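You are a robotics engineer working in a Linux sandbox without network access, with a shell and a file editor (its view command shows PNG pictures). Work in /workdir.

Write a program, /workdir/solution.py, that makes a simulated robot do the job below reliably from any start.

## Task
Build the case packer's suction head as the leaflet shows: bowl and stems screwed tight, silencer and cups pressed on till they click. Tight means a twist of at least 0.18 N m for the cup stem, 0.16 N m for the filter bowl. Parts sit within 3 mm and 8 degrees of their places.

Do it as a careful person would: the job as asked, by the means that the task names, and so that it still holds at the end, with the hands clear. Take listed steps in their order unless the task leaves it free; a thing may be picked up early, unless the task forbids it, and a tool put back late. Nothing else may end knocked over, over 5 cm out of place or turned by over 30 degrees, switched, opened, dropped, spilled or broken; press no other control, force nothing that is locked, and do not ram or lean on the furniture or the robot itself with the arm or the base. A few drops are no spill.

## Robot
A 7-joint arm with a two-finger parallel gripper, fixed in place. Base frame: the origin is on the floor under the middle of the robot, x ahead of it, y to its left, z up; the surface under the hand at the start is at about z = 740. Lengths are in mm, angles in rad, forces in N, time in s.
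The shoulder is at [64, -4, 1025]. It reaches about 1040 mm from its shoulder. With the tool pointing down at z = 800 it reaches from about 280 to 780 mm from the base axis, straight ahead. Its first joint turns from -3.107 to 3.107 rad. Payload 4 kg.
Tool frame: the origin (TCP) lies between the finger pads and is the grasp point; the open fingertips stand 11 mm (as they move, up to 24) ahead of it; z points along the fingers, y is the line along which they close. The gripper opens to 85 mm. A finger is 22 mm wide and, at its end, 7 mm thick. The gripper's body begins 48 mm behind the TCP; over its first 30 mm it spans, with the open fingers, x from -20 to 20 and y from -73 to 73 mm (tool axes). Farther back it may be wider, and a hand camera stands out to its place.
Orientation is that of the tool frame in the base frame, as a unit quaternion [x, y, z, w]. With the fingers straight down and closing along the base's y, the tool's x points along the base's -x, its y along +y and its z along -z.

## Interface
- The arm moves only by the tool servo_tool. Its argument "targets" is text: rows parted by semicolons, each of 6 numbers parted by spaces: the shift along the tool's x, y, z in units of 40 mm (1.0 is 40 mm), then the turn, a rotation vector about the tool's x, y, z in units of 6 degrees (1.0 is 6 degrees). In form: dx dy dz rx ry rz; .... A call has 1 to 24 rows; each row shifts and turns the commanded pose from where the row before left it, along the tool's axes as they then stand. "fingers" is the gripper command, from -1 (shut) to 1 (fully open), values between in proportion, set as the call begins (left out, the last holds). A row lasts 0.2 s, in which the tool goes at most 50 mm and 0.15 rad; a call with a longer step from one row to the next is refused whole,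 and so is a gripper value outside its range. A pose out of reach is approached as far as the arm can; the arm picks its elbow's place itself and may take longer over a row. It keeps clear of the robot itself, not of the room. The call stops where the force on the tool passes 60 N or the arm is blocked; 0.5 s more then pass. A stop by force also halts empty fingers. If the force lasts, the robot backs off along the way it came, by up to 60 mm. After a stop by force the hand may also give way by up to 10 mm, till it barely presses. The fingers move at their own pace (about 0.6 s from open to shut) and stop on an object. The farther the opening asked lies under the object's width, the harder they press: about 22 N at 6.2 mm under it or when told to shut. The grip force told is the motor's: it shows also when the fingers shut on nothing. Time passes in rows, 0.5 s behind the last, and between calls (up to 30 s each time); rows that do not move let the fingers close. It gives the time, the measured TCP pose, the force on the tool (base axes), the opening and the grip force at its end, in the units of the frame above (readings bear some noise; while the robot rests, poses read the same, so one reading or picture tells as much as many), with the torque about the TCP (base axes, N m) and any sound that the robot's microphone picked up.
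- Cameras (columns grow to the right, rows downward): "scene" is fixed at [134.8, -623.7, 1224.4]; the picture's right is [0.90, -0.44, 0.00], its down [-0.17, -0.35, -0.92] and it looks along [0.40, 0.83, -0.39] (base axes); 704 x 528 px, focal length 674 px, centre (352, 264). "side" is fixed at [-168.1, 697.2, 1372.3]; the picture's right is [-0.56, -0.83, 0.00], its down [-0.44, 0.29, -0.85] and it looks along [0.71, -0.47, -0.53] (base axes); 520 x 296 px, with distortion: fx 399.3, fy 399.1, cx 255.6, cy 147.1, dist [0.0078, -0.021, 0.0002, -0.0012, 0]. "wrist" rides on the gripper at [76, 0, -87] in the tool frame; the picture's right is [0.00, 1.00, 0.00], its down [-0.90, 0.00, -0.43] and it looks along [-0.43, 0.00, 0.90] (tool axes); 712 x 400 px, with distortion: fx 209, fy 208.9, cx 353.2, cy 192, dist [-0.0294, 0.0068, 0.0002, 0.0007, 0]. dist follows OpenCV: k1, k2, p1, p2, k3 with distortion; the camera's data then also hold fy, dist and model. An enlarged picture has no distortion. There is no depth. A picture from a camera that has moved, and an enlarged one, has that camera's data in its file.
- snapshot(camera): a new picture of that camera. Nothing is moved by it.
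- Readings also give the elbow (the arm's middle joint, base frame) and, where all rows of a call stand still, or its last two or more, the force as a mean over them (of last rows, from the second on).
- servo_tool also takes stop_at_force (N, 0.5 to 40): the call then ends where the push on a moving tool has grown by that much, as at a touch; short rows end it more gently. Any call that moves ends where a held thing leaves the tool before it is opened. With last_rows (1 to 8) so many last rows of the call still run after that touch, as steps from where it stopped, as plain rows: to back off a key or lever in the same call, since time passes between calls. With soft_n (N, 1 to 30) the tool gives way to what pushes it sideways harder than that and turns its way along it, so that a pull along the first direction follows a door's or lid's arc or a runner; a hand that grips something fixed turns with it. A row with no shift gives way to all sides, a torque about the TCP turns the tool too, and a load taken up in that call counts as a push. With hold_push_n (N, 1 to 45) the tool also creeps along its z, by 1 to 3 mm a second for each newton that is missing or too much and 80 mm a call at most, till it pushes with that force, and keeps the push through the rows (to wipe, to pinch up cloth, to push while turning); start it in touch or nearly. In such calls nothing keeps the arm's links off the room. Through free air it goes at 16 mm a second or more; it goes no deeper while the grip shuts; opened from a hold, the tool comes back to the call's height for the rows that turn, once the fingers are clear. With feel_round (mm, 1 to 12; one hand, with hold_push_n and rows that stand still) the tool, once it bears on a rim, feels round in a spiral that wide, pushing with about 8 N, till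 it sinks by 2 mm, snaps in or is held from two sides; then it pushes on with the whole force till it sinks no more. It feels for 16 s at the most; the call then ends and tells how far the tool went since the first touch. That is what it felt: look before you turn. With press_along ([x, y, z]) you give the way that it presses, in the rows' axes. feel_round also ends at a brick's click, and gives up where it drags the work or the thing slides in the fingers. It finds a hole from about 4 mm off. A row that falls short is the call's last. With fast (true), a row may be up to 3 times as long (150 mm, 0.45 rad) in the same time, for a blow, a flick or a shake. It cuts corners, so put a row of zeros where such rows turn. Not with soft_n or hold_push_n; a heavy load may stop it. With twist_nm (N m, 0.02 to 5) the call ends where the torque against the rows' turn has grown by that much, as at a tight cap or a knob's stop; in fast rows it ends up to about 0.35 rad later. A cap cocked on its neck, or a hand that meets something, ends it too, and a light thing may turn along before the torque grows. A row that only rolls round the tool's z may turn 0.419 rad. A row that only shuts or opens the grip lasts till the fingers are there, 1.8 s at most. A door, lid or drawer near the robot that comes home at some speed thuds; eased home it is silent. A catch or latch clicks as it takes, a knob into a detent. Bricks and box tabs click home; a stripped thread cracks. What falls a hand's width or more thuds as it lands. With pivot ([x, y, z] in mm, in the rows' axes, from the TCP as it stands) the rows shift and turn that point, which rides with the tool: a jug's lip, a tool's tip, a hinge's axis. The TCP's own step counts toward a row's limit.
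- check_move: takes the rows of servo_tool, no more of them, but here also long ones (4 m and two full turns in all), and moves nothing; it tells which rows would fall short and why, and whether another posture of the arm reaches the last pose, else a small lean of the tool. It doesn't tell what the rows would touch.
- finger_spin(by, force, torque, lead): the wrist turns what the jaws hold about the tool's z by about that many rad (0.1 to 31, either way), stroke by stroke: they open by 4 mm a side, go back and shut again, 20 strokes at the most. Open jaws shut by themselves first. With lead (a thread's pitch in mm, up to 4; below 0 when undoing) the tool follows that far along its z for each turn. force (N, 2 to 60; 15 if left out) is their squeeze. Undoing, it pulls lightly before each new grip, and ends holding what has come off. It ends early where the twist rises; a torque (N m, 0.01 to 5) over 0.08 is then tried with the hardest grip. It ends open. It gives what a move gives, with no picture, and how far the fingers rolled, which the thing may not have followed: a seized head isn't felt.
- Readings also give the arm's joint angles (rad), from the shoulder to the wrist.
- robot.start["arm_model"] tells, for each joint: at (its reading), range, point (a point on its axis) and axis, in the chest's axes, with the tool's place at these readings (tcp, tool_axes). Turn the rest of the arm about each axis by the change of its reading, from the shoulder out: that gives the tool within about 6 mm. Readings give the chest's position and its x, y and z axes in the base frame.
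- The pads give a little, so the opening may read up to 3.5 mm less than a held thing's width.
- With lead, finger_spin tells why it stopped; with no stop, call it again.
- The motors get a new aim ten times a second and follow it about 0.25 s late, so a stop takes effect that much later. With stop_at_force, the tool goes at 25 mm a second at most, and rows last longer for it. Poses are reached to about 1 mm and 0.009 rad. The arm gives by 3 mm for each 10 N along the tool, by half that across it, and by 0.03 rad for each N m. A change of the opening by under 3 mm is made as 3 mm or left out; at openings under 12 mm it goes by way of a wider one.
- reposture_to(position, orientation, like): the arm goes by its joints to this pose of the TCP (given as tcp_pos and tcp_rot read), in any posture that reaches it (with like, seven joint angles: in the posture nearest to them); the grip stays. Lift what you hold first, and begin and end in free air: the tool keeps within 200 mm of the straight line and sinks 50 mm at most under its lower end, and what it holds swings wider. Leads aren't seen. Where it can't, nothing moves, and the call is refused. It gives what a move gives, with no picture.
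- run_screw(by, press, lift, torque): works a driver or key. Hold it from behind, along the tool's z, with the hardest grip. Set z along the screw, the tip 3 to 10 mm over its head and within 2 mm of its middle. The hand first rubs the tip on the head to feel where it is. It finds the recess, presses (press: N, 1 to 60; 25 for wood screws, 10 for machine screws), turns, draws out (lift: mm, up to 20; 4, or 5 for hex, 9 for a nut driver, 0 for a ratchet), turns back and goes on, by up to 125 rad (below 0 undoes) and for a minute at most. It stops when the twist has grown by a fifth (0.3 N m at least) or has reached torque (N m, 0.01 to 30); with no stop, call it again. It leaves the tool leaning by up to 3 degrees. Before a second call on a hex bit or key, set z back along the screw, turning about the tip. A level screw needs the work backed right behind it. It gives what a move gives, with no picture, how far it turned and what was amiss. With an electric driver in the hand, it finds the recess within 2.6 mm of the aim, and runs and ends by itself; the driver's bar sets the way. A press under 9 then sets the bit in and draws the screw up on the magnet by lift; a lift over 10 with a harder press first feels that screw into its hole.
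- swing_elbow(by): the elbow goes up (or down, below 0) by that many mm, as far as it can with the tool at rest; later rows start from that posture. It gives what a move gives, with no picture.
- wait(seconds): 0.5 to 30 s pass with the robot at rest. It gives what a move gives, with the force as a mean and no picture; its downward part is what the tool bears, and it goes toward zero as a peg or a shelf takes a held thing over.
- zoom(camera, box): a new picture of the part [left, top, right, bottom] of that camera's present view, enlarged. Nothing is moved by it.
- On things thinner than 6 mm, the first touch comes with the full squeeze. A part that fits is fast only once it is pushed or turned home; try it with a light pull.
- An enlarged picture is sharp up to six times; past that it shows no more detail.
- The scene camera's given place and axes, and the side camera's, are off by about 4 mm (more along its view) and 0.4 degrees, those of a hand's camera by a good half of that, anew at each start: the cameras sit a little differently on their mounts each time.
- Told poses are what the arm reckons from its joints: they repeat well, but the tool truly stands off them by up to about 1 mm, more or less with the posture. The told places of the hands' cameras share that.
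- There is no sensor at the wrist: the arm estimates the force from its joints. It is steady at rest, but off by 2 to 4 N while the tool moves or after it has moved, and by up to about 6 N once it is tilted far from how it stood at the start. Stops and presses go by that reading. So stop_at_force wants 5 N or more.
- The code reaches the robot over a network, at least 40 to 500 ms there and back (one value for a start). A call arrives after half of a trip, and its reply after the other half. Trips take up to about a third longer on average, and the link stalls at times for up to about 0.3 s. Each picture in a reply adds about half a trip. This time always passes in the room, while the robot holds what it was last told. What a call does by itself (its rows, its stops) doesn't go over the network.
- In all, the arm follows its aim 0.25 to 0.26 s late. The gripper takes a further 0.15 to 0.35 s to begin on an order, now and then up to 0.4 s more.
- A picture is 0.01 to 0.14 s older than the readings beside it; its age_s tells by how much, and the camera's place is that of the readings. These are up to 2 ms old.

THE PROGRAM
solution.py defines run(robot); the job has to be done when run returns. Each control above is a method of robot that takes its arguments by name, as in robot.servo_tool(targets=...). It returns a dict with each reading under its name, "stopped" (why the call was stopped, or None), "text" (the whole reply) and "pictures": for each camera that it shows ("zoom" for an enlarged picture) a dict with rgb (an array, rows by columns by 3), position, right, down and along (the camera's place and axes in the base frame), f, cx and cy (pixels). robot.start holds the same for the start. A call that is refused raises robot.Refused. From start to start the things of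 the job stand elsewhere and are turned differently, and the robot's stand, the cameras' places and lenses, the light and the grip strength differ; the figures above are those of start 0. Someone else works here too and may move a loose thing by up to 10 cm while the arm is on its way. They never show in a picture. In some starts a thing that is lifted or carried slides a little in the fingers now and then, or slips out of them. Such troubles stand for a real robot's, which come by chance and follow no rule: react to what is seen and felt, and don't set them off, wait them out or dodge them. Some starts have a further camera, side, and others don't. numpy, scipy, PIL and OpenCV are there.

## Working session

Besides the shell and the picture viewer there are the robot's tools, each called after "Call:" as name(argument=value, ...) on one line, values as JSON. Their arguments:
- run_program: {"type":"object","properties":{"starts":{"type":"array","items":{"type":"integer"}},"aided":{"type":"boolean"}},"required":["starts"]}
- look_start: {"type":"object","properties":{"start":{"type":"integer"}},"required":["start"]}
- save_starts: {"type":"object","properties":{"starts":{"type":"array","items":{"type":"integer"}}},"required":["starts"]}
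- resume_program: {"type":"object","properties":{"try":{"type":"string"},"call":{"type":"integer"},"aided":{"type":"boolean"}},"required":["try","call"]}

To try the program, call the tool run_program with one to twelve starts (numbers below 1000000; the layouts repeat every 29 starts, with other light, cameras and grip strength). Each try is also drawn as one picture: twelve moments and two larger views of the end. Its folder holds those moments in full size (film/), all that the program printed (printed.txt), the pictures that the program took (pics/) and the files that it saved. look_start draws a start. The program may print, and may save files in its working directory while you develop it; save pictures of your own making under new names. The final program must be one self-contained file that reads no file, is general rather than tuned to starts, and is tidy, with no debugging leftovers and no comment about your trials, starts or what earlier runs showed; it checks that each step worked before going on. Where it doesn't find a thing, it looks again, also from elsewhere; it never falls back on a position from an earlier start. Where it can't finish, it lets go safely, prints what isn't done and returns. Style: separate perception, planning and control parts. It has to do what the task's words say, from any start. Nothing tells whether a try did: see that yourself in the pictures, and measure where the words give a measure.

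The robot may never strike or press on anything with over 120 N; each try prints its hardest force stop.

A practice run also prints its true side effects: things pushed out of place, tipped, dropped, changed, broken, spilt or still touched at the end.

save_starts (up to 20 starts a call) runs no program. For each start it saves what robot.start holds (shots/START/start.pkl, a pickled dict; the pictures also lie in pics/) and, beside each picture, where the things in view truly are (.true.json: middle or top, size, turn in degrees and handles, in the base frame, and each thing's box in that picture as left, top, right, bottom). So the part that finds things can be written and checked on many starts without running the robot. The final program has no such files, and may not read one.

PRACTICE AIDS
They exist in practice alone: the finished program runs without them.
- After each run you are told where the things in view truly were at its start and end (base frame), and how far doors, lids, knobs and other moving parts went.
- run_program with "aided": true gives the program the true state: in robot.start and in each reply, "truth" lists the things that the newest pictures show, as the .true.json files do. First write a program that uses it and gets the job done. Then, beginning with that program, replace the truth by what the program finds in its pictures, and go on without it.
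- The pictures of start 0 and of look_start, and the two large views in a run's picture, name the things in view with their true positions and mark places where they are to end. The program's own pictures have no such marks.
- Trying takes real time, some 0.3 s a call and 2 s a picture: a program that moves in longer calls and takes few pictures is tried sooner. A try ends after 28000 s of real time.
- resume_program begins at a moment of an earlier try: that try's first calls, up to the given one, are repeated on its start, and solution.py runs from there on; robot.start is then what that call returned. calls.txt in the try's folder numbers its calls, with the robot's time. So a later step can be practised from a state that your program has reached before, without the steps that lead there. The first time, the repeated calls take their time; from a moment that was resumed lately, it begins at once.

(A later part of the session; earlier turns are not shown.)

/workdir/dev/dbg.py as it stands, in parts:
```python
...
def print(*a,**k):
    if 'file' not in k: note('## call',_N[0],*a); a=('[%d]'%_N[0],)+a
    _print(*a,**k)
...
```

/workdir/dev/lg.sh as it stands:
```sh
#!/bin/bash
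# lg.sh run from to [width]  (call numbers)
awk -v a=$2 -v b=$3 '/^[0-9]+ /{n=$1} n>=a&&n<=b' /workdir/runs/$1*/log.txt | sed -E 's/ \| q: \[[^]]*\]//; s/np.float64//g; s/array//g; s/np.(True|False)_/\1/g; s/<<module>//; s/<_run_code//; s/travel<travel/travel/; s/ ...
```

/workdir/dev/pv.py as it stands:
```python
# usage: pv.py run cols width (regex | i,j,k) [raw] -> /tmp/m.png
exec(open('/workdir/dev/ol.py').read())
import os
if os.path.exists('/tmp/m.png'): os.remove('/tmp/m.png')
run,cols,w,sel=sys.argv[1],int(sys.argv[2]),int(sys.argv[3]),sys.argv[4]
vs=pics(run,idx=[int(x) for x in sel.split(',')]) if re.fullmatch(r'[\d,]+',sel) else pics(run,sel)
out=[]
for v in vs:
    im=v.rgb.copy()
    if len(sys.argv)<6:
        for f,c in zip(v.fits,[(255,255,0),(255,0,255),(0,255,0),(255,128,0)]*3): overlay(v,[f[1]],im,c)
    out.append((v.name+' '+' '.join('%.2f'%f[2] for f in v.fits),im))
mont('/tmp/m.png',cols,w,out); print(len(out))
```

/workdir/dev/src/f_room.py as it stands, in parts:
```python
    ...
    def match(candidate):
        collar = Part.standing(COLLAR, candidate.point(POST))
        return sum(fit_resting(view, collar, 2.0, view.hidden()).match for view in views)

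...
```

Call:
run_program(starts=[36,37,38,39,40,41,42,43,44,45,47,48])

```text
start 36: the program ran to its end; ended at 1454 s after 524 calls; force stops 0; side effects: none; picture: runs/029_start36/film.png
truly, at the start (base frame, mm): spacer ring middle [599.0, 131.0, 744.0], turned 16.0 degrees; dust strainer middle [535.0, -435.0, 749.0], turned 175.0 degrees; spacer ring middle [622.0, 270.0, 744.0], turned -8.0 degrees; dust strainer middle [488.0, -496.0, 749.0], turned -52.0 degrees; spacer ring middle [770.0, -210.0, 744.0], turned 136.0 degrees; dust strainer middle [486.0, -241.0, 749.0], turned 119.0 degrees; spacer ring middle [775.0, 4.0, 744.0], turned -90.0 degrees; filter element middle [467.0, 236.0, 758.0], turned -131.0 degrees; cup stem middle [828.0, 199.0, 752.0], turned -93.0 degrees; suction cup middle [587.0, -353.0, 759.0], turned 91.0 degrees; cup stem middle [535.0, 319.0, 752.0], turned -104.0 degrees; suction cup middle [436.0, -487.0, 759.0], turned -146.0 degrees; cup stem middle [702.0, 225.0, 752.0], turned -143.0 degrees; suction cup middle [530.0, -285.0, 759.0], turned -3.0 degrees; cup stem middle [860.0, 102.0, 752.0], turned 36.0 degrees; suction cup middle [450.0, -374.0, 759.0], turned -106.0 degrees
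truly, at the end (base frame, mm): spacer ring middle [602.0, -63.0, 792.0], turned -49.0 degrees; dust strainer middle [688.0, -62.0, 847.0], turned -129.0 degrees; spacer ring middle [688.0, -61.0, 792.0], turned 18.0 degrees; dust strainer middle [602.0, -238.0, 847.0], turned -26.0 degrees; spacer ring middle [688.0, -238.0, 792.0], turned 93.0 degrees; dust strainer middle [602.0, -62.0, 847.0], turned 141.0 degrees; spacer ring middle [602.0, -238.0, 792.0], turned -39.0 degrees; dust strainer middle [688.0, -238.0, 847.0], turned 137.0 degrees; filter element middle [645.0, -122.0, 806.0], turned -161.0 degrees; cup stem middle [688.0, -62.0, 821.0], turned -92.0 degrees; suction cup middle [602.0, -62.0, 852.0], turned 118.0 degrees; cup stem middle [602.0, -238.0, 821.0], turned -130.0 degrees; suction cup middle [688.0, -238.0, 852.0], turned -115.0 degrees; cup stem middle [602.0, -62.0, 821.0], turned 73.0 degrees; suction cup middle [688.0, -62.0, 852.0], turned 26.0 degrees; cup stem middle [688.0, -238.0, 821.0], turned 61.0 degrees
[158] Setback: the spacer ring has moved in the fingers.
[416] Setback: the part slipped in the fingers.
[472] Setback: the part slipped in the fingers.
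[524] The suction head is built.
real 1444 s, cpu 90 s

start 37: the program ran to its end; ended at 1640 s after 548 calls; force stops 0; side effects: none; picture: runs/029_start37/film.png
truly, at the start (base frame, mm): spacer ring middle [864.0, 235.0, 744.0], turned -64.0 degrees; dust strainer middle [737.0, -230.0, 749.0], turned 11.0 degrees; spacer ring middle [561.0, 387.0, 744.0], turned -67.0 degrees; dust strainer middle [451.0, -322.0, 749.0], turned 41.0 degrees; spacer ring middle [555.0, 308.0, 744.0], turned 171.0 degrees; dust strainer middle [510.0, -316.0, 749.0], turned 63.0 degrees; spacer ring middle [722.0, 96.0, 744.0], turned -9.0 degrees; filter element middle [740.0, 47.0, 758.0], turned -139.0 degrees; cup stem middle [586.0, 435.0, 752.0], turned 94.0 degrees; suction cup middle [636.0, -201.0, 759.0], turned 61.0 degrees; cup stem middle [767.0, 162.0, 752.0], turned -1.0 degrees; suction cup middle [351.0, -258.0, 759.0], turned 69.0 degrees; cup stem middle [671.0, 180.0, 752.0], turned -96.0 degrees; suction cup middle [756.0, -323.0, 759.0], turned 35.0 degrees; cup stem middle [704.0, 292.0, 752.0], turned 161.0 degrees; suction cup middle [480.0, -175.0, 759.0], turned -4.0 degrees
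truly, at the end (base frame, mm): spacer ring middle [602.0, -88.0, 792.0], turned -26.0 degrees; dust strainer middle [602.0, -88.0, 847.0], turned 21.0 degrees; spacer ring middle [689.0, 88.0, 792.0], turned -53.0 degrees; dust strainer middle [689.0, 88.0, 847.0], turned 89.0 degrees; spacer ring middle [603.0, 88.0, 792.0], turned 91.0 degrees; dust strainer middle [602.0, 88.0, 847.0], turned 108.0 degrees; spacer ring middle [688.0, -88.0, 792.0], turned -61.0 degrees; dust strainer middle [688.0, -88.0, 847.0], turned 44.0 degrees; filter element middle [646.0, 28.0, 806.0], turned -141.0 degrees; cup stem middle [688.0, 88.0, 821.0], turned 43.0 degrees; suction cup middle [602.0, 88.0, 852.0], turned 87.0 degrees; cup stem middle [688.0, -88.0, 821.0], turned 72.0 degrees; suction cup middle [602.0, -88.0, 852.0], turned 101.0 degrees; cup stem middle [602.0, 88.0, 821.0], turned -107.0 degrees; suction cup middle [688.0, -88.0, 852.0], turned 55.0 degrees; cup stem middle [602.0, -88.0, 821.0], turned 66.0 degrees
[259] Setback: the part slipped in the fingers.
[548] The suction head is built.
real 1608 s, cpu 132 s

start 38: the program ran to its end; ended at 1678 s after 603 calls; force stops 0; side effects: none; picture: runs/029_start38/film.png
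truly, at the start (base frame, mm): spacer ring middle [672.0, 67.0, 744.0], turned -3.0 degrees; dust strainer middle [618.0, -346.0, 749.0], turned -82.0 degrees; spacer ring middle [494.0, -242.0, 744.0], turned 89.0 degrees; dust strainer middle [679.0, -391.0, 749.0], turned -144.0 degrees; spacer ring middle [352.0, 105.0, 744.0], turned -49.0 degrees; dust strainer middle [749.0, -433.0, 749.0], turned 53.0 degrees; spacer ring middle [685.0, -22.0, 744.0], turned 39.0 degrees; dust strainer middle [797.0, -536.0, 749.0], turned -32.0 degrees; filter element middle [422.0, 139.0, 758.0], turned -98.0 degrees; cup stem middle [486.0, -109.0, 752.0], turned -167.0 degrees; suction cup middle [496.0, -567.0, 759.0], turned -54.0 degrees; cup stem middle [711.0, 162.0, 752.0], turned -145.0 degrees; suction cup middle [419.0, -337.0, 759.0], turned -153.0 degrees; cup stem middle [604.0, 103.0, 752.0], turned -44.0 degrees; suction cup middle [559.0, -459.0, 759.0], turned 90.0 degrees; cup stem middle [619.0, 189.0, 752.0], turned 126.0 degrees
truly, at the end (base frame, mm): spacer ring middle [552.0, -63.0, 792.0], turned -54.0 degrees; dust strainer middle [553.0, -62.0, 847.0], turned -57.0 degrees; spacer ring middle [638.0, -238.0, 792.0], turned 35.0 degrees; dust strainer middle [552.0, -238.0, 847.0], turned 164.0 degrees; spacer ring middle [552.0, -239.0, 792.0], turned -24.0 degrees; dust strainer middle [638.0, -62.0, 847.0], turned 79.0 degrees; spacer ring middle [638.0, -62.0, 792.0], turned 80.0 degrees; dust strainer middle [639.0, -238.0, 847.0], turned -19.0 degrees; filter element middle [596.0, -122.0, 806.0], turned -131.0 degrees; cup stem middle [638.0, -238.0, 821.0], turned 54.0 degrees; suction cup middle [638.0, -238.0, 852.0], turned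 72.0 degrees; cup stem middle [638.0, -62.0, 821.0], turned -164.0 degrees; suction cup middle [638.0, -62.0, 852.0], turned -114.0 degrees; cup stem middle [552.0, -62.0, 821.0], turned -108.0 degrees; suction cup middle [552.0, -62.0, 852.0], turned 133.0 degrees; cup stem middle [552.0, -238.0, 821.0], turned 41.0 degrees
[223] Setback: the part slipped in the fingers.
[358] Setback: the part slipped in the fingers.
[531] Setback: the part slipped in the fingers.
[603] The suction head is built.
real 1696 s, cpu 101 s

start 39: the program ran to its end; ended at 1613 s after 605 calls; force stops 0; side effects: none; picture: runs/029_start39/film.png
truly, at the start (base frame, mm): spacer ring middle [675.0, 519.0, 744.0], turned -135.0 degrees; dust strainer middle [500.0, -67.0, 749.0], turned -77.0 degrees; spacer ring middle [483.0, 147.0, 744.0], turned 33.0 degrees; dust strainer middle [417.0, -330.0, 749.0], turned 52.0 degrees; spacer ring middle [516.0, 364.0, 744.0], turned 124.0 degrees; dust strainer middle [515.0, -13.0, 749.0], turned -50.0 degrees; spacer ring middle [586.0, 489.0, 744.0], turned -68.0 degrees; dust strainer middle [633.0, -289.0, 749.0], turned -10.0 degrees; filter element middle [408.0, 431.0, 758.0], turned -34.0 degrees; cup stem middle [476.0, 274.0, 752.0], turned 159.0 degrees; suction cup middle [462.0, -18.0, 759.0], turned 92.0 degrees; cup stem middle [564.0, 415.0, 752.0], turned -3.0 degrees; suction cup middle [706.0, -250.0, 759.0], turned -144.0 degrees; cup stem middle [579.0, 321.0, 752.0], turned 121.0 degrees; suction cup middle [804.0, -323.0, 759.0], turned -13.0 degrees; cup stem middle [576.0, 594.0, 752.0], turned 67.0 degrees
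truly, at the end (base frame, mm): spacer ring middle [638.0, 13.0, 792.0], turned 138.0 degrees; dust strainer middle [552.0, 188.0, 847.0], turned -48.0 degrees; spacer ring middle [552.0, 188.0, 792.0], turned -40.0 degrees; dust strainer middle [552.0, 12.0, 847.0], turned 97.0 degrees; spacer ring middle [639.0, 188.0, 792.0], turned 134.0 degrees; dust strainer middle [638.0, 12.0, 847.0], turned -62.0 degrees; spacer ring middle [553.0, 12.0, 792.0], turned -63.0 degrees; dust strainer middle [639.0, 188.0, 847.0], turned 33.0 degrees; filter element middle [596.0, 128.0, 806.0], turned -71.0 degrees; cup stem middle [552.0, 188.0, 821.0], turned 103.0 degrees; suction cup middle [638.0, 188.0, 852.0], turned 108.0 degrees; cup stem middle [552.0, 12.0, 821.0], turned -83.0 degrees; suction cup middle [552.0, 12.0, 852.0], turned -123.0 degrees; cup stem middle [638.0, 188.0, 821.0], turned 133.0 degrees; suction cup middle [638.0, 12.0, 852.0], turned 1.0 degrees; cup stem middle [638.0, 12.0, 821.0], turned -103.0 degrees
[117] Setback: the part slipped in the fingers.
[313] Setback: the part slipped in the fingers.
[368] Setback: the part slipped in the fingers.
[605] The suction head is built.
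real 1650 s, cpu 99 s

start 40: the program ran to its end; ended at 1449 s after 497 calls; force stops 0; side effects: none; picture: runs/029_start40/film.png
truly, at the start (base frame, mm): spacer ring middle [481.0, 2.0, 744.0], turned -74.0 degrees; dust strainer middle [416.0, 0.0, 749.0], turned 45.0 degrees; spacer ring middle [510.0, 75.0, 744.0], turned 108.0 degrees; dust strainer middle [492.0, -172.0, 749.0], turned 14.0 degrees; spacer ring middle [570.0, 311.0, 744.0], turned -82.0 degrees; dust strainer middle [418.0, -431.0, 749.0], turned -121.0 degrees; spacer ring middle [616.0, 197.0, 744.0], turned 108.0 degrees; dust strainer middle [705.0, -55.0, 749.0], turned -60.0 degrees; filter element middle [592.0, 436.0, 758.0], turned -52.0 degrees; cup stem middle [436.0, 351.0, 752.0], turned 87.0 degrees; suction cup middle [782.0, -283.0, 759.0], turned -179.0 degrees; cup stem middle [404.0, 87.0, 752.0], turned 17.0 degrees; suction cup middle [507.0, -329.0, 759.0], turned -33.0 degrees; cup stem middle [649.0, 260.0, 752.0], turned 51.0 degrees; suction cup middle [615.0, -221.0, 759.0], turned 90.0 degrees; cup stem middle [508.0, 296.0, 752.0], turned 10.0 degrees
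truly, at the end (base frame, mm): spacer ring middle [552.0, 89.0, 792.0], turned -109.0 degrees; dust strainer middle [638.0, 88.0, 847.0], turned 54.0 degrees; spacer ring middle [639.0, -89.0, 792.0], turned 90.0 degrees; dust strainer middle [552.0, -89.0, 847.0], turned 26.0 degrees; spacer ring middle [553.0, -88.0, 792.0], turned -52.0 degrees; dust strainer middle [638.0, -88.0, 847.0], turned -80.0 degrees; spacer ring middle [639.0, 88.0, 792.0], turned 142.0 degrees; dust strainer middle [552.0, 87.0, 847.0], turned -45.0 degrees; filter element middle [595.0, 28.0, 806.0], turned -88.0 degrees; cup stem middle [638.0, 88.0, 821.0], turned 85.0 degrees; suction cup middle [638.0, -88.0, 852.0], turned -165.0 degrees; cup stem middle [552.0, 88.0, 821.0], turned 72.0 degrees; suction cup middle [552.0, -88.0, 852.0], turned -8.0 degrees; cup stem middle [638.0, -88.0, 821.0], turned 69.0 degrees; suction cup middle [638.0, 88.0, 852.0], turned 117.0 degrees; cup stem middle [552.0, -88.0, 821.0], turned 68.0 degrees
[497] The suction head is built.
real 1422 s, cpu 86 s

start 41: the program ran to its end; ended at 1634 s after 595 calls; force stops 0; side effects: none; picture: runs/029_start41/film.png
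truly, at the start (base frame, mm): spacer ring middle [718.0, -45.0, 744.0], turned -8.0 degrees; dust strainer middle [717.0, -409.0, 749.0], turned -8.0 degrees; spacer ring middle [538.0, 338.0, 744.0], turned 91.0 degrees; dust strainer middle [588.0, -264.0, 749.0], turned 28.0 degrees; spacer ring middle [554.0, 151.0, 744.0], turned 58.0 degrees; dust strainer middle [704.0, -242.0, 749.0], turned -92.0 degrees; spacer ring middle [476.0, 70.0, 744.0], turned -108.0 degrees; dust strainer middle [711.0, -193.0, 749.0], turned 10.0 degrees; filter element middle [652.0, 244.0, 758.0], turned -75.0 degrees; cup stem middle [486.0, 201.0, 752.0], turned 148.0 degrees; suction cup middle [526.0, -324.0, 759.0], turned -142.0 degrees; cup stem middle [684.0, 362.0, 752.0], turned 100.0 degrees; suction cup middle [769.0, -274.0, 759.0], turned 77.0 degrees; cup stem middle [419.0, 68.0, 752.0], turned 27.0 degrees; suction cup middle [497.0, -467.0, 759.0], turned 115.0 degrees; cup stem middle [691.0, 91.0, 752.0], turned -69.0 degrees
truly, at the end (base frame, mm): spacer ring middle [552.0, -138.0, 792.0], turned 9.0 degrees; dust strainer middle [638.0, -139.0, 847.0], turned 11.0 degrees; spacer ring middle [638.0, -138.0, 792.0], turned 2.0 degrees; dust strainer middle [552.0, 38.0, 847.0], turned 59.0 degrees; spacer ring middle [637.0, 38.0, 792.0], turned 84.0 degrees; dust strainer middle [638.0, 38.0, 847.0], turned -23.0 degrees; spacer ring middle [553.0, 38.0, 792.0], turned -158.0 degrees; dust strainer middle [551.0, -138.0, 847.0], turned -49.0 degrees; filter element middle [595.0, -22.0, 806.0], turned -112.0 degrees; cup stem middle [552.0, 38.0, 821.0], turned 65.0 degrees; suction cup middle [638.0, 38.0, 852.0], turned -104.0 degrees; cup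 stem middle [638.0, -138.0, 821.0], turned -9.0 degrees; suction cup middle [638.0, -138.0, 852.0], turned 58.0 degrees; cup stem middle [638.0, 38.0, 821.0], turned 83.0 degrees; suction cup middle [552.0, -138.0, 852.0], turned 142.0 degrees; cup stem middle [552.0, -138.0, 821.0], turned -116.0 degrees
[326] Setback: the cup stem did not come tight.
[353] Setback: the fingers did not close on the cup stem.
[379] Setback: the part slipped in the fingers.
[485] Setback: the part slipped in the fingers.
[595] The suction head is built.
real 1589 s, cpu 102 s

start 42: the program ran to its end; ended at 1650 s after 530 calls; force stops 0; side effects: none; picture: runs/029_start42/film.png
truly, at the start (base frame, mm): spacer ring middle [499.0, 41.0, 744.0], turned -31.0 degrees; dust strainer middle [549.0, -135.0, 749.0], turned -69.0 degrees; spacer ring middle [430.0, 3.0, 744.0], turned 11.0 degrees; dust strainer middle [574.0, -199.0, 749.0], turned -133.0 degrees; spacer ring middle [722.0, 266.0, 744.0], turned -132.0 degrees; dust strainer middle [567.0, -77.0, 749.0], turned 36.0 degrees; spacer ring middle [837.0, 267.0, 744.0], turned -109.0 degrees; dust strainer middle [679.0, -200.0, 749.0], turned -40.0 degrees; filter element middle [735.0, -56.0, 758.0], turned -91.0 degrees; cup stem middle [686.0, 370.0, 752.0], turned -120.0 degrees; suction cup middle [487.0, -194.0, 759.0], turned -70.0 degrees; cup stem middle [747.0, 205.0, 752.0], turned 119.0 degrees; suction cup middle [735.0, -393.0, 759.0], turned 152.0 degrees; cup stem middle [743.0, 68.0, 752.0], turned -74.0 degrees; suction cup middle [426.0, -273.0, 759.0], turned 157.0 degrees; cup stem middle [611.0, 385.0, 752.0], turned 176.0 degrees
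truly, at the end (base frame, mm): spacer ring middle [603.0, 88.0, 792.0], turned -87.0 degrees; dust strainer middle [602.0, -89.0, 847.0], turned -78.0 degrees; spacer ring middle [688.0, 87.0, 792.0], turned 63.0 degrees; dust strainer middle [688.0, 87.0, 847.0], turned -105.0 degrees; spacer ring middle [602.0, -88.0, 792.0], turned -102.0 degrees; dust strainer middle [688.0, -89.0, 847.0], turned 20.0 degrees; spacer ring middle [688.0, -89.0, 792.0], turned 178.0 degrees; dust strainer middle [602.0, 88.0, 847.0], turned -13.0 degrees; filter element middle [645.0, 27.0, 806.0], turned -83.0 degrees; cup stem middle [602.0, 88.0, 821.0], turned -109.0 degrees; suction cup middle [602.0, 88.0, 852.0], turned -35.0 degrees; cup stem middle [602.0, -88.0, 821.0], turned 72.0 degrees; suction cup middle [688.0, -88.0, 852.0], turned 172.0 degrees; cup stem middle [688.0, -88.0, 821.0], turned -109.0 degrees; suction cup middle [688.0, 88.0, 852.0], turned -160.0 degrees; cup stem middle [688.0, 88.0, 821.0], turned 86.0 degrees
[530] The suction head is built.
real 1595 s, cpu 97 s

start 43: the program ran to its end; ended at 1669 s after 482 calls; force stops 0; side effects: none; picture: runs/029_start43/film.png
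truly, at the start (base frame, mm): spacer ring middle [545.0, 220.0, 744.0], turned 13.0 degrees; dust strainer middle [695.0, 46.0, 749.0], turned -60.0 degrees; spacer ring middle [717.0, 231.0, 744.0], turned 65.0 degrees; dust strainer middle [660.0, -264.0, 749.0], turned -97.0 degrees; spacer ring middle [616.0, 353.0, 744.0], turned 45.0 degrees; dust strainer middle [662.0, 168.0, 749.0], turned 132.0 degrees; spacer ring middle [491.0, 108.0, 744.0], turned -65.0 degrees; dust strainer middle [617.0, -169.0, 749.0], turned 115.0 degrees; filter element middle [460.0, -42.0, 758.0], turned 165.0 degrees; cup stem middle [439.0, 344.0, 752.0], turned 38.0 degrees; suction cup middle [685.0, -192.0, 759.0], turned 149.0 degrees; cup stem middle [639.0, 249.0, 752.0], turned -146.0 degrees; suction cup middle [392.0, -103.0, 759.0], turned 39.0 degrees; cup stem middle [643.0, 411.0, 752.0], turned -177.0 degrees; suction cup middle [655.0, -496.0, 759.0], turned -9.0 degrees; cup stem middle [691.0, 100.0, 752.0], turned 158.0 degrees
truly, at the end (base frame, mm): spacer ring middle [638.0, 88.0, 792.0], turned 42.0 degrees; dust strainer middle [552.0, 88.0, 847.0], turned -54.0 degrees; spacer ring middle [638.0, -88.0, 792.0], turned -10.0 degrees; dust strainer middle [552.0, -88.0, 847.0], turned -84.0 degrees; spacer ring middle [552.0, -88.0, 792.0], turned 60.0 degrees; dust strainer middle [638.0, 88.0, 847.0], turned 125.0 degrees; spacer ring middle [552.0, 88.0, 792.0], turned -130.0 degrees; dust strainer middle [638.0, -89.0, 847.0], turned 153.0 degrees; filter element middle [595.0, 28.0, 806.0], turned 174.0 degrees; cup stem middle [638.0, 88.0, 821.0], turned 87.0 degrees; suction cup middle [552.0, 88.0, 852.0], turned 178.0 degrees; cup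 stem middle [552.0, 88.0, 821.0], turned 72.0 degrees; suction cup middle [638.0, 88.0, 852.0], turned 65.0 degrees; cup stem middle [552.0, -88.0, 821.0], turned 67.0 degrees; suction cup middle [638.0, -88.0, 852.0], turned 27.0 degrees; cup stem middle [638.0, -88.0, 821.0], turned 70.0 degrees
[482] The suction head is built.
real 1605 s, cpu 102 s

start 44: the program ran to its end; ended at 1366 s after 500 calls; force stops 0; side effects: none; picture: runs/029_start44/film.png
truly, at the start (base frame, mm): spacer ring middle [458.0, -183.0, 744.0], turned 112.0 degrees; dust strainer middle [523.0, -427.0, 749.0], turned 102.0 degrees; spacer ring middle [457.0, -59.0, 744.0], turned 106.0 degrees; dust strainer middle [650.0, -418.0, 749.0], turned -36.0 degrees; spacer ring middle [520.0, 219.0, 744.0], turned -77.0 degrees; dust strainer middle [617.0, -328.0, 749.0], turned -93.0 degrees; spacer ring middle [694.0, -133.0, 744.0], turned 31.0 degrees; dust strainer middle [653.0, -505.0, 749.0], turned 142.0 degrees; filter element middle [616.0, 35.0, 758.0], turned 23.0 degrees; cup stem middle [635.0, 106.0, 752.0], turned -90.0 degrees; suction cup middle [552.0, -348.0, 759.0], turned -120.0 degrees; cup stem middle [449.0, 114.0, 752.0], turned 87.0 degrees; suction cup middle [485.0, -361.0, 759.0], turned -65.0 degrees; cup stem middle [479.0, 278.0, 752.0], turned -74.0 degrees; suction cup middle [542.0, -603.0, 759.0], turned -117.0 degrees; cup stem middle [690.0, -5.0, 752.0], turned -146.0 degrees
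truly, at the end (base frame, mm): spacer ring middle [552.0, -63.0, 792.0], turned 85.0 degrees; dust strainer middle [638.0, -62.0, 847.0], turned 139.0 degrees; spacer ring middle [638.0, -62.0, 792.0], turned 167.0 degrees; dust strainer middle [552.0, -238.0, 847.0], turned -26.0 degrees; spacer ring middle [638.0, -239.0, 792.0], turned -156.0 degrees; dust strainer middle [552.0, -62.0, 847.0], turned -70.0 degrees; spacer ring middle [552.0, -238.0, 792.0], turned 78.0 degrees; dust strainer middle [638.0, -238.0, 847.0], turned 161.0 degrees; filter element middle [595.0, -122.0, 806.0], turned 7.0 degrees; cup stem middle [552.0, -62.0, 821.0], turned -80.0 degrees; suction cup middle [552.0, -62.0, 852.0], turned -92.0 degrees; cup stem middle [638.0, -62.0, 821.0], turned 88.0 degrees; suction cup middle [638.0, -62.0, 852.0], turned -31.0 degrees; cup stem middle [638.0, -238.0, 821.0], turned 175.0 degrees; suction cup middle [638.0, -238.0, 852.0], turned -94.0 degrees; cup stem middle [552.0, -238.0, 821.0], turned -127.0 degrees
[500] The suction head is built.
real 1396 s, cpu 88 s

start 45: the program ran to its end; ended at 1563 s after 496 calls; force stops 0; side effects: none; picture: runs/029_start45/film.png
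truly, at the start (base frame, mm): spacer ring middle [514.0, 263.0, 744.0], turned 9.0 degrees; dust strainer middle [518.0, -204.0, 749.0], turned -130.0 degrees; spacer ring middle [613.0, 318.0, 744.0], turned 56.0 degrees; dust strainer middle [522.0, -447.0, 749.0], turned 153.0 degrees; spacer ring middle [657.0, 77.0, 744.0], turned 20.0 degrees; dust strainer middle [552.0, -336.0, 749.0], turned 24.0 degrees; spacer ring middle [648.0, 237.0, 744.0], turned -19.0 degrees; dust strainer middle [542.0, -570.0, 749.0], turned -64.0 degrees; filter element middle [549.0, 176.0, 758.0], turned -3.0 degrees; cup stem middle [426.0, -115.0, 752.0], turned 83.0 degrees; suction cup middle [572.0, -460.0, 759.0], turned 66.0 degrees; cup stem middle [794.0, 141.0, 752.0], turned 94.0 degrees; suction cup middle [366.0, -412.0, 759.0], turned 8.0 degrees; cup stem middle [682.0, -16.0, 752.0], turned -58.0 degrees; suction cup middle [416.0, -182.0, 759.0], turned 34.0 degrees; cup stem middle [531.0, 34.0, 752.0], turned 79.0 degrees
truly, at the end (base frame, mm): spacer ring middle [552.0, -238.0, 792.0], turned 28.0 degrees; dust strainer middle [638.0, -238.0, 847.0], turned -159.0 degrees; spacer ring middle [639.0, -239.0, 792.0], turned -26.0 degrees; dust strainer middle [638.0, -62.0, 847.0], turned -169.0 degrees; spacer ring middle [552.0, -63.0, 792.0], turned -40.0 degrees; dust strainer middle [552.0, -62.0, 847.0], turned 51.0 degrees; spacer ring middle [638.0, -61.0, 792.0], turned 14.0 degrees; dust strainer middle [553.0, -238.0, 847.0], turned -40.0 degrees; filter element middle [596.0, -122.0, 806.0], turned -36.0 degrees; cup stem middle [638.0, -62.0, 821.0], turned 88.0 degrees; suction cup middle [552.0, -238.0, 852.0], turned 82.0 degrees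; cup stem middle [638.0, -238.0, 821.0], turned 65.0 degrees; suction cup middle [638.0, -62.0, 852.0], turned 57.0 degrees; cup stem middle [552.0, -238.0, 821.0], turned 174.0 degrees; suction cup middle [552.0, -62.0, 852.0], turned 56.0 degrees; cup stem middle [552.0, -62.0, 821.0], turned 69.0 degrees
[496] The suction head is built.
real 1535 s, cpu 104 s

start 47: the program ran to its end; ended at 1594 s after 543 calls; force stops 0; side effects: none; picture: runs/029_start47/film.png
truly, at the start (base frame, mm): spacer ring middle [736.0, -101.0, 744.0], turned 123.0 degrees; dust strainer middle [545.0, -620.0, 749.0], turned -165.0 degrees; dust strainer middle [495.0, -202.0, 749.0], turned -4.0 degrees; spacer ring middle [776.0, 154.0, 744.0], turned -68.0 degrees; dust strainer middle [819.0, -476.0, 749.0], turned 28.0 degrees; spacer ring middle [693.0, 124.0, 744.0], turned 100.0 degrees; dust strainer middle [420.0, -542.0, 749.0], turned 158.0 degrees; filter element middle [588.0, 3.0, 758.0], turned 78.0 degrees; cup stem middle [673.0, 45.0, 752.0], turned -21.0 degrees; suction cup middle [438.0, -683.0, 759.0], turned 102.0 degrees; cup stem middle [575.0, 284.0, 752.0], turned 146.0 degrees; suction cup middle [670.0, -399.0, 759.0], turned 101.0 degrees; cup stem middle [417.0, 6.0, 752.0], turned 17.0 degrees; suction cup middle [354.0, -458.0, 759.0], turned -140.0 degrees; cup stem middle [606.0, 175.0, 752.0], turned -85.0 degrees; suction cup middle [500.0, -450.0, 759.0], turned 169.0 degrees
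truly, at the end (base frame, mm): spacer ring middle [553.0, -113.0, 792.0], turned 89.0 degrees; dust strainer middle [553.0, -288.0, 847.0], turned -144.0 degrees; spacer ring middle [638.0, -289.0, 792.0], turned -144.0 degrees; dust strainer middle [553.0, -112.0, 847.0], turned -7.0 degrees; spacer ring middle [552.0, -288.0, 792.0], turned -34.0 degrees; dust strainer middle [638.0, -289.0, 847.0], turned 65.0 degrees; spacer ring middle [639.0, -112.0, 792.0], turned 138.0 degrees; dust strainer middle [639.0, -112.0, 847.0], turned -157.0 degrees; filter element middle [595.0, -173.0, 806.0], turned 59.0 degrees; cup stem middle [552.0, -288.0, 821.0], turned -129.0 degrees; suction cup middle [638.0, -288.0, 852.0], turned 137.0 degrees; cup stem middle [638.0, -288.0, 821.0], turned 52.0 degrees; suction cup middle [552.0, -288.0, 852.0], turned 107.0 degrees; cup stem middle [638.0, -112.0, 821.0], turned 114.0 degrees; suction cup middle [638.0, -112.0, 852.0], turned -92.0 degrees; cup stem middle [552.0, -112.0, 821.0], turned -114.0 degrees
[543] The suction head is built.
real 1574 s, cpu 98 s

start 48: the program ran to its end; ended at 1873 s after 504 calls; force stops 0; side effects: none; picture: runs/029_start48/film.png
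truly, at the start (base frame, mm): spacer ring middle [766.0, 25.0, 744.0], turned 111.0 degrees; dust strainer middle [423.0, -398.0, 749.0], turned -41.0 degrees; spacer ring middle [697.0, 235.0, 744.0], turned -66.0 degrees; dust strainer middle [552.0, -295.0, 749.0], turned -70.0 degrees; spacer ring middle [634.0, 229.0, 744.0], turned -156.0 degrees; dust strainer middle [549.0, 68.0, 749.0], turned -23.0 degrees; spacer ring middle [352.0, 294.0, 744.0], turned -86.0 degrees; dust strainer middle [544.0, -57.0, 749.0], turned 86.0 degrees; filter element middle [794.0, 121.0, 758.0], turned -45.0 degrees; cup stem middle [515.0, 438.0, 752.0], turned 80.0 degrees; suction cup middle [724.0, -325.0, 759.0], turned -155.0 degrees; cup stem middle [652.0, 149.0, 752.0], turned 153.0 degrees; suction cup middle [612.0, -320.0, 759.0], turned -111.0 degrees; cup stem middle [594.0, 293.0, 752.0], turned 82.0 degrees; suction cup middle [619.0, -398.0, 759.0], turned -21.0 degrees; cup stem middle [554.0, 135.0, 752.0], turned 170.0 degrees
truly, at the end (base frame, mm): spacer ring middle [688.0, -137.0, 792.0], turned 64.0 degrees; dust strainer middle [602.0, -138.0, 847.0], turned -8.0 degrees; spacer ring middle [687.0, 37.0, 792.0], turned -39.0 degrees; dust strainer middle [688.0, 38.0, 847.0], turned -36.0 degrees; spacer ring middle [602.0, 37.0, 792.0], turned 138.0 degrees; dust strainer middle [688.0, -138.0, 847.0], turned -43.0 degrees; spacer ring middle [602.0, -138.0, 792.0], turned -86.0 degrees; dust strainer middle [602.0, 37.0, 847.0], turned 96.0 degrees; filter element middle [645.0, -23.0, 806.0], turned -57.0 degrees; cup stem middle [688.0, -138.0, 821.0], turned 67.0 degrees; suction cup middle [688.0, -138.0, 852.0], turned -143.0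 degrees; cup stem middle [688.0, 38.0, 821.0], turned 112.0 degrees; suction cup middle [602.0, 38.0, 852.0], turned -75.0 degrees; cup stem middle [602.0, -138.0, 821.0], turned 66.0 degrees; suction cup middle [602.0, -138.0, 852.0], turned -1.0 degrees; cup stem middle [602.0, 38.0, 821.0], turned 99.0 degrees
[504] The suction head is built.
real 1752 s, cpu 88 s
```

```bash
cd /workdir; cp -r dev/src dev/src_bak5; cat > dev/audit.py <<'E'
import sys,glob,re
for r in sorted(glob.glob(f'/workdir/runs/{sys.argv[1]}_start*')):
    ev='';rise=None;out=[];fmax=0
    for l in open(r+'/log.txt'):
        m=re.search(r'F: \[([^]]*)\]',l)
        if m: fmax=max(fmax,sum(float(x)**2 for x in m[1].split(','))**.5)
        if re.match(r'\d+ ',l):
            for w,c in (('snap','S'),('pop','P'),('thud','d'),('crack','X')):
                if re.search(r'(heard: [^|]*|pic \d+ .*)'+w,l): ev+=c
            if ' finge' in l[:12]: ev+='T' if 'rose to' in l else 'H' if 'too hard' in l else '.' if 'stopped' not in l else '?'
        m=re.search(r'examine rise (\S+)',l)
        if m: rise=m[1]
        m=re.search(r'DONE (\w+ )?(\w+) \(',l)
        if m:
            if m[2] in('bowl','silencer','stem','cup') or ev: out.append('%s:%s(%s)'%(m[2][:2],ev,rise))
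            ev=''
    print(r[-2:],'F%.0f'%fmax,' '.join(out))
E
python dev/audit.py 029; dev/lg.sh 029_start41 318 358 190 | grep -v "^ fit" | cut -c1-230
```

```text
36 F12 bo:.T(-0.7) si:S(0.5) st:.T(-0.3) st:.T(-0.5) st:.T(-0.9) st:.T(-0.4) cu:S(-0.4) cu:S(-0.2) cu:S(0.1) cu:S(-0.2)
37 F13 bo:.T(-0.3) si:S(-0.1) st:.T(-0.3) st:.T(-0.0) st:.T(-0.1) st:.T(0.1) cu:S(-0.6) cu:S(0.2) cu:S(-0.1) cu:S(0.3)
38 F13 bo:.T(-0.5) si:S(0.0) st:.T(-0.4) st:.T(-0.5) st:.T(-0.5) st:.T(-0.7) st:d(0.4) cu:S(0.7) cu:S(0.0) cu:S(0.1) cu:dS(-0.1)
39 F22 bo:.T(-0.7) si:dS(-0.8) st:.T(-0.6) st:.T(-1.3) st:.T(-0.9) st:d.T(-0.6) cu:S(-1.7) cu:S(-0.5) cu:S(-1.1) cu:S(-0.5)
40 F22 bo:.T(0.1) si:S(-0.3) st:.T(-0.8) st:.T(0.4) st:.T(-0.3) st:.T(0.3) cu:S(0.1) cu:S(0.1) cu:S(0.3) cu:S(-0.3)
41 F22 bo:.T(-0.1) si:S(0.2) st:.T(0.3) st:.T(-0.1) st:.T(0.5) st:??????.T(0.3) cu:S(-0.3) cu:S(0.0) cu:S(-0.1) cu:S(0.3)
42 F13 bo:.T(-0.9) si:S(0.2) st:.T(-0.7) st:.T(-0.6) st:.T(-1.0) st:.T(-0.7) cu:S(-0.0) cu:S(0.4) cu:S(-0.3) cu:S(-0.0)
43 F13 bo:.T(-0.3) si:S(-0.2) st:...T(-0.2) st:..T(-0.6) st:...T(-0.2) st:..T(-0.7) cu:S(-0.2) cu:S(0.4) cu:S(-0.3) cu:S(-0.0)
44 F12 bo:.T(-0.5) si:S(-0.1) st:.T(-0.5) st:.T(-0.2) st:.T(-0.5) st:.T(-0.5) cu:S(0.7) cu:S(0.3) cu:S(-0.1) cu:S(0.2)
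45 F12 bo:.T(0.2) si:S(-0.4) st:..T(0.1) st:.T(0.0) st:.T(0.0) st:.T(-0.0) cu:S(-0.2) cu:S(0.3) cu:S(0.4) cu:S(0.2)
47 F13 bo:.T(-0.4) si:S(0.7) st:.T(-0.7) st:..T(0.1) st:.T(-0.5) st:.T(-0.4) cu:S(0.7) cu:S(-0.1) cu:S(0.8) cu:S(0.9)
48 F13 bo:.T(-0.4) si:S(-0.4) st:....T(-0.5) st:...T(-0.0) st:.T(-0.7) st:...T(-0.3) cu:S(0.0) cu:S(2.0) cu:S(0.3) cu:S(0.4)
318 servo creep<lower {saf: 8.0 'n': 8} 1015.6 | [638.2 -139.4 844.0] | F: [-0.1 -2.1 0.3] | w: 26.1 | g: 43.4
319 servo lower<insert {saf: 6.0 'n': 9} 1018.4 | [638.0 -139.3 831.8] | F: [-0.4 -0.5 -1.6] | w: 26.1 | g: 44.1 | stopped in row 9 FORCE
 lower foot 13.9
320 finge spin<screw {'by': 31.0 'force': 20 'torque': 0.3 'lead': 1.5} 1041.1 | [641.1 -140.9 835.1] | F: [0.1 -1.9 2.3] | w: 0.0 | g: 35.4 | fingers rolled: 3.316 | strokes: 2 | stopped: t
321 finge spin<screw {'by': 31.0 'force': 20 'torque': 0.3 'lead': 1.5} 1043.2 | [641.1 -140.9 835.1] | F: [0.0 -1.8 2.4] | w: 0.0 | g: 35.1 | fingers rolled: 0.0 | strokes: 0 | stopped: the
322 finge spin<screw {'by': 31.0 'force': 20 'torque': 0.3 'lead': 1.5} 1045.3 | [641.1 -140.9 835.1] | F: [0.0 -1.8 2.3] | w: 0.0 | g: 34.7 | fingers rolled: 0.0 | strokes: 0 | stopped: the
323 finge spin<screw {'by': 31.0 'force': 20 'torque': 0.25 'lead': 1.5} 1047.5 | [641.1 -140.9 835.1] | F: [0.0 -1.9 2.3] | w: 0.0 | g: 35.2 | fingers rolled: 0.0 | strokes: 0 | stopped: th
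324 finge spin<screw {'by': 31.0 'force': 20 'torque': 0.25 'lead': 1.5} 1049.6 | [641.1 -140.9 835.1] | F: [0.0 -1.9 2.4] | w: 0.0 | g: 35.8 | fingers rolled: 0.0 | strokes: 0 | stopped: th
325 finge spin<screw {'by': 31.0 'force': 20 'torque': 0.22 'lead': 1.5} 1051.8 | [641.1 -140.9 835.1] | F: [0.0 -2.0 2.3] | w: 0.0 | g: 35.7 | fingers rolled: 0.0 | strokes: 0 | stopped: th
326 servo unwind<screw {'n': 1} 1052.6 | [640.6 -141.0 834.8] | F: [-2.3 -1.8 0.8] | w: 0.0 | g: 35.1
## call 326 Setback: the stem did not come tight.
327 wait wait<resume {'seconds': 2.0} 1055.3 | [640.6 -141.2 835.0] | F: [-2.2 -1.8 0.6] | w: 0.0 | g: 35.3
328 servo travel<revisit {'fingers': 0.08 'n': 4} 1056.7 | [639.1 -139.3 900.6] | F: [-1.4 -2.1 1.6] | w: 46.9 | g: 0.0
329 zoom examine<revisit pic 100 
 examine None
330 servo travel<nudge {'fingers': 0.65 'n': 13} 1060.4 | [638.2 -139.6 900.2] | F: [-1.8 -0.9 -0.9] | w: 71.0 | g: 0.0
331 servo creep<nudge {saf: 8.0 'n': 14} 1063.8 | [637.9 -139.4 831.3] | F: [0.7 -0.2 1.0] | w: 70.3 | g: 0.1
332 servo grip<nudge {'fingers': -0.35 'n': 1} 1065.6 | [637.9 -139.5 831.7] | F: [0.7 -0.2 0.9] | w: 27.7 | g: 0.2
333 wait wait<nudge {'seconds': 0.5} 1066.7 | [637.9 -139.5 831.7] | F: [0.7 -0.2 1.0] | w: 27.7 | g: 0.2
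334 servo grip<nudge {'fingers': 0.08 'n': 1} 1067.9 | [637.9 -139.5 831.7] | F: [0.8 -0.2 0.9] | w: 46.5 | g: 0.1
335 servo nudge<revisit {'n': 3} 1069.3 | [638.4 -139.1 900.7] | F: [-1.1 -2.0 1.1] | w: 46.5 | g: 0.1
 nudge True
336 zoom examine<revisit pic 101 
 examine None
337 servo travel<nudge {'fingers': 0.65 'n': 13} 1073.0 | [638.3 -140.0 900.8] | F: [0.4 -1.5 2.9] | w: 70.3 | g: 0.1
338 servo creep<nudge {saf: 8.0 'n': 14} 1076.5 | [638.7 -139.6 832.0] | F: [-0.4 -1.0 2.3] | w: 70.3 | g: 0.0
339 servo grip<nudge {'fingers': -0.35 'n': 1} 1078.2 | [638.8 -139.6 832.4] | F: [-0.4 -0.9 2.1] | w: 27.1 | g: 0.0
340 wait wait<nudge {'seconds': 0.5} 1079.4 | [638.8 -139.6 832.4] | F: [-0.3 -1.0 2.0] | w: 27.1 | g: 0.0
341 servo grip<nudge {'fingers': 0.08 'n': 1} 1080.6 | [638.8 -139.6 832.4] | F: [-0.4 -1.0 2.1] | w: 46.5 | g: 0.1
342 servo nudge<revisit {'n': 3} 1081.9 | [637.4 -140.1 900.0] | F: [0.0 0.6 3.1] | w: 46.5 | g: 0.0
 nudge True
343 zoom examine<revisit pic 102 
 examine None
344 servo travel<look_from {'fingers': 1.0 'n': 7} 1084.5 | [612.4 -150.0 911.9] | F: [-2.2 -1.0 0.5] | w: 85.1 | g: 0.1
345 snapshot look_from<look_around pic 103 
346 servo travel<look_from {'fingers': 1.0 'n': 10} 1087.5 | [619.5 -119.6 911.2] | F: [0.1 0.4 1.3] | w: 85.1 | g: 0.0
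347 snapshot look_from<look_around pic 104 
 update_parts strainer [ 719. -216. 750.] up; stem [ 720. -192. 753.] yaw20; strainer [ 706. -243. 750.] up; cup [ 769. -276. 759.] up; cup [ 528. -326. 760.] up; cup [ 441. -221. 760.] up; 
 choose stem [ 720. -192. 753.] yaw20 roll 79 tilt -16 lean -16 end 0 slack 43 aside 0
348 servo travel<close_in {'fingers': 0.62 'n': 14} 1093.1 | [702.6 -205.7 800.1] | F: [-2.7 -1.8 1.3] | w: 69.3 | g: 0.0
349 zoom close_in<fetch pic 105 
350 servo creep<reach {saf: 8.0 'n': 7} 1095.6 | [705.6 -198.8 769.3] | F: [-1.9 -0.2 4.2] | w: 69.3 | g: 0.1
351 servo grip<grasp {'fingers': -1.0 'n': 1} 1101.3 | [706.1 -198.9 769.4] | F: [-0.8 -0.7 2.2] | w: 37.6 | g: 43.3
352 servo grip<release {'fingers': 0.62 'n': 1} 1102.5 | [706.1 -198.9 769.5] | F: [-0.9 -0.5 2.7] | w: 69.3 | g: 0.1
353 servo grasp<take {'n': 2} 1103.6 | [699.4 -206.0 799.9] | F: [-2.4 -1.2 0.5] | w: 69.3 | g: 0.0
## call 353 Setback: the fingers did not close on the stem.
354 wait wait<resume {'seconds': 2.0} 1106.2 | [699.9 -206.0 800.0] | F: [-2.1 -0.6 1.4] | w: 69.3 | g: 0.1
355 servo travel<revisit {'fingers': 0.08 'n': 13} 1109.5 | [638.6 -139.2 901.8] | F: [-2.1 -2.0 0.6] | w: 45.9 | g: 0.0
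356 zoom examine<revisit pic 106 
 examine None
357 servo travel<look_from {'fingers': 1.0 'n': 6} 1112.0 | [670.5 -213.7 910.9] | F: [2.3 1.6 1.2] | w: 85.1 | g: 0.2
358 snapshot look_from<look_around pic 107 
```

```bash
cd /workdir; dev/lg.sh 029_start41 311 320 330 | cut -c1-330;  awk '/^320 /' runs/029_start41/log.txt | sed 's/.*strokes//' ; dev/lg.sh 029_start41 358 385 150 | grep -v "^ fit" ; python dev/pv.py 029_start41 3 640 98,99,100,105,109,110
```

```text
311 zoom close_in<fetch pic 97 
 fit stem 2 at [592.89 191.75 765. ] d_tool [-2.07 0.54 -0. ] turn 0.0 match 0.93 seen 1.00
 fit stem 2 at [592.54 192. 765. ] d_tool [-0.24 -0.35 -0. ] turn 0.0 match 0.24 seen 1.00
312 servo creep<reach {saf: 8.0 'n': 13} 1006.3 | [592.2 191.9 769.6] | F: [-0.2 -2.7 1.0] | w: 41.9 | g: 0.2
313 servo grip<grasp {'fingers': -1.0 'n': 1} 1008.0 | [592.2 192.1 769.9] | F: [-0.1 -2.5 1.2] | w: 26.1 | g: 43.5
314 servo take<fetch {'n': 3} 1009.3 | [592.6 191.3 829.0] | F: [-1.0 -1.0 -1.1] | w: 26.1 | g: 44.0
315 zoom measure_held<take pic 98 
 fit stem 2 at [593.43 191.3 823.74] d_tool [-0.51 0.15 -0. ] turn 0.0 match 0.91 seen 0.78
 fit stem 3 at [593.89 191.52 824.49] d_tool [ 0. 0.1 -0.75] turn 0.6 match 0.98 seen 0.78
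 measure_held True held [0.04 0.15 4.9 ] [-0. 0. -1.]
316 servo travel<align {'n': 11} 1012.8 | [637.8 -139.6 877.3] | F: [0.3 0.8 0.1] | w: 26.1 | g: 43.1
317 zoom align pic 99 
 fit stem 2 at [ 638.15 -140.04 872.08] d_tool [ 0.04 -0.02 -0. ] turn 0.0 match 0.84 seen 0.78
 fit stem 3 at [ 638.11 -140.04 872.23] d_tool [ 0. -0.02 -0.15] turn 0.4 match 0.94 seen 0.78
 measure_held True held [0.08 0.13 4.9 ] [-0. 0. -1.]
 adjust_plate (([595.55 -52. ]) (90.01) '' (1.0))
 site_offset [ 0.09 -0.52 0. ]
318 servo creep<lower {saf: 8.0 'n': 8} 1015.6 | [638.2 -139.4 844.0] | F: [-0.1 -2.1 0.3] | w: 26.1 | g: 43.4
319 servo lower<insert {saf: 6.0 'n': 9} 1018.4 | [638.0 -139.3 831.8] | F: [-0.4 -0.5 -1.6] | w: 26.1 | g: 44.1 | stopped in row 9 FORCE
 lower foot 13.9
320 finge spin<screw {'by': 31.0 'force': 20 'torque': 0.3 'lead': 1.5} 1041.1 | [641.1 -140.9 835.1] | F: [0.1 -1.9 2.3] | w: 0.0 | g: 35.4 | fingers rolled: 3.316 | strokes: 2 | stopped: the grip shut on nothing
: 2 | stopped: the grip shut on nothing
358 snapshot look_from<look_around pic 107 
359 servo travel<look_from {'fingers': 1.0 'n': 10} 1115.0 | [680.2 -183.1 911.3] | F: [-2.0 -1.1 2.4] | w: 85.1 | g: 0.1
360 snapshot look_from<look_around pic 108 
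 update_parts strainer [ 718. -208. 749.] up; cup [ 769. -276. 760.] up; strainer [ 705. -243. 750.] up; stem [ 718. -179. 753.] yaw40; strainer [ 587
 choose stem [ 718. -179. 753.] yaw40 roll -27 tilt 0 lean 0 end 1 slack 18 aside 8
361 servo travel<close_in {'fingers': 0.61 'n': 4} 1118.3 | [711.5 -172.6 798.4] | F: [-0.4 0.3 2.0] | w: 68.0 | g: 0.1
362 zoom close_in<fetch pic 109 
 choose stem [ 717. -179. 753.] yaw50 roll -25 tilt 0 lean 0 end 1 slack 16 aside 7
363 servo travel<close_in {'fingers': 0.55 'n': 3} 1120.7 | [712.2 -174.8 800.4] | F: [-1.1 -0.2 2.5] | w: 65.3 | g: 0.1
364 zoom close_in<fetch pic 110 
365 servo creep<reach {saf: 8.0 'n': 8} 1123.5 | [711.6 -174.3 766.8] | F: [-0.3 0.3 2.5] | w: 65.3 | g: 0.1
366 servo grip<grasp {'fingers': -1.0 'n': 1} 1125.2 | [711.8 -174.2 767.1] | F: [-0.4 0.7 2.8] | w: 50.2 | g: 43.9
367 servo take<fetch {'n': 2} 1126.3 | [711.5 -175.4 800.0] | F: [-0.4 -1.3 1.2] | w: 50.2 | g: 43.4
368 zoom measure_held<take pic 111 
 measure_held True held [ 6.86 0.42 14.53] [ 0. -1. 0.]
369 servo travel<hover {'n': 14} 1132.0 | [403.1 -62.4 798.6] | F: [-1.8 -0.9 2.6] | w: 50.2 | g: 43.7
370 zoom measure_held<hover pic 112 
 measure_held True held [ 6.91 0.33 14.53] [-0. -1. -0.]
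371 servo creep<set_down {saf: 8.0 'n': 5} 1134.1 | [402.2 -63.0 775.6] | F: [-0.6 -0.6 1.0] | w: 50.2 | g: 43.5
372 servo set_down<fetch {saf: 6.0 'n': 22} 1137.1 | [402.7 -62.5 766.9] | F: [0.5 -1.5 2.2] | w: 50.2 | g: 43.7 | stopped in row 12 FORCE
373 servo grip<release {'fingers': 0.46 'n': 1} 1138.4 | [402.8 -62.5 766.9] | F: [0.9 -2.0 1.8] | w: 62.4 | g: 0.0
374 servo let_go<set_down {'n': 2} 1139.4 | [402.5 -63.8 796.0] | F: [0.8 -0.6 1.2] | w: 62.4 | g: 0.1
 choose stem [409. -64. 753.] yaw80 roll 61 tilt 40 lean -52 end 0 slack 16 aside 0
375 servo travel<close_in {'fingers': -0.01 'n': 15} 1143.3 | [415.7 -31.6 803.9] | F: [2.5 1.8 0.1] | w: 42.2 | g: 0.1
376 zoom close_in<fetch pic 113 
377 servo creep<reach {saf: 8.0 'n': 11} 1146.7 | [409.9 -64.1 767.4] | F: [0.5 2.1 1.3] | w: 42.2 | g: 0.0
378 servo grip<grasp {'fingers': -1.0 'n': 1} 1148.4 | [410.3 -63.3 767.4] | F: [0.4 1.9 1.1] | w: 26.1 | g: 44.0
379 servo take<fetch {'n': 2} 1149.7 | [416.4 -32.4 804.5] | F: [-0.6 2.1 0.1] | w: 0.0 | g: 34.5 | stopped in row 2: the held thing left the tool; th
## call 379 Setback: the part slipped in the fingers.
380 wait wait<resume {'seconds': 2.0} 1152.3 | [416.4 -32.4 804.6] | F: [-0.6 2.0 0.3] | w: 0.0 | g: 34.8
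381 servo travel<look_from {'fingers': 1.0 'n': 14} 1155.8 | [390.1 -45.3 911.1] | F: [-2.0 0.5 0.2] | w: 84.8 | g: 0.0
382 snapshot look_from<look_around pic 114 
383 servo travel<look_from {'fingers': 1.0 'n': 10} 1158.8 | [392.4 -14.9 911.2] | F: [-0.5 -1.5 0.2] | w: 84.8 | g: 0.0
384 snapshot look_from<look_around pic 115 
 update_parts cup [ 442. -221. 760.] up; stem [412. -64. 753.] yaw80; strainer [ 589. -266. 750.] up; strainer [ 718. -208. 749.] up; cup [ 769. -276.
 choose stem [412. -64. 753.] yaw80 roll 61 tilt 40 lean -52 end 0 slack 16 aside 0
385 servo travel<close_in {'fingers': -0.01 'n': 18} 1165.0 | [416.5 -32.3 803.9] | F: [2.4 2.6 -0.2] | w: 42.2 | g: 0.0
6
```

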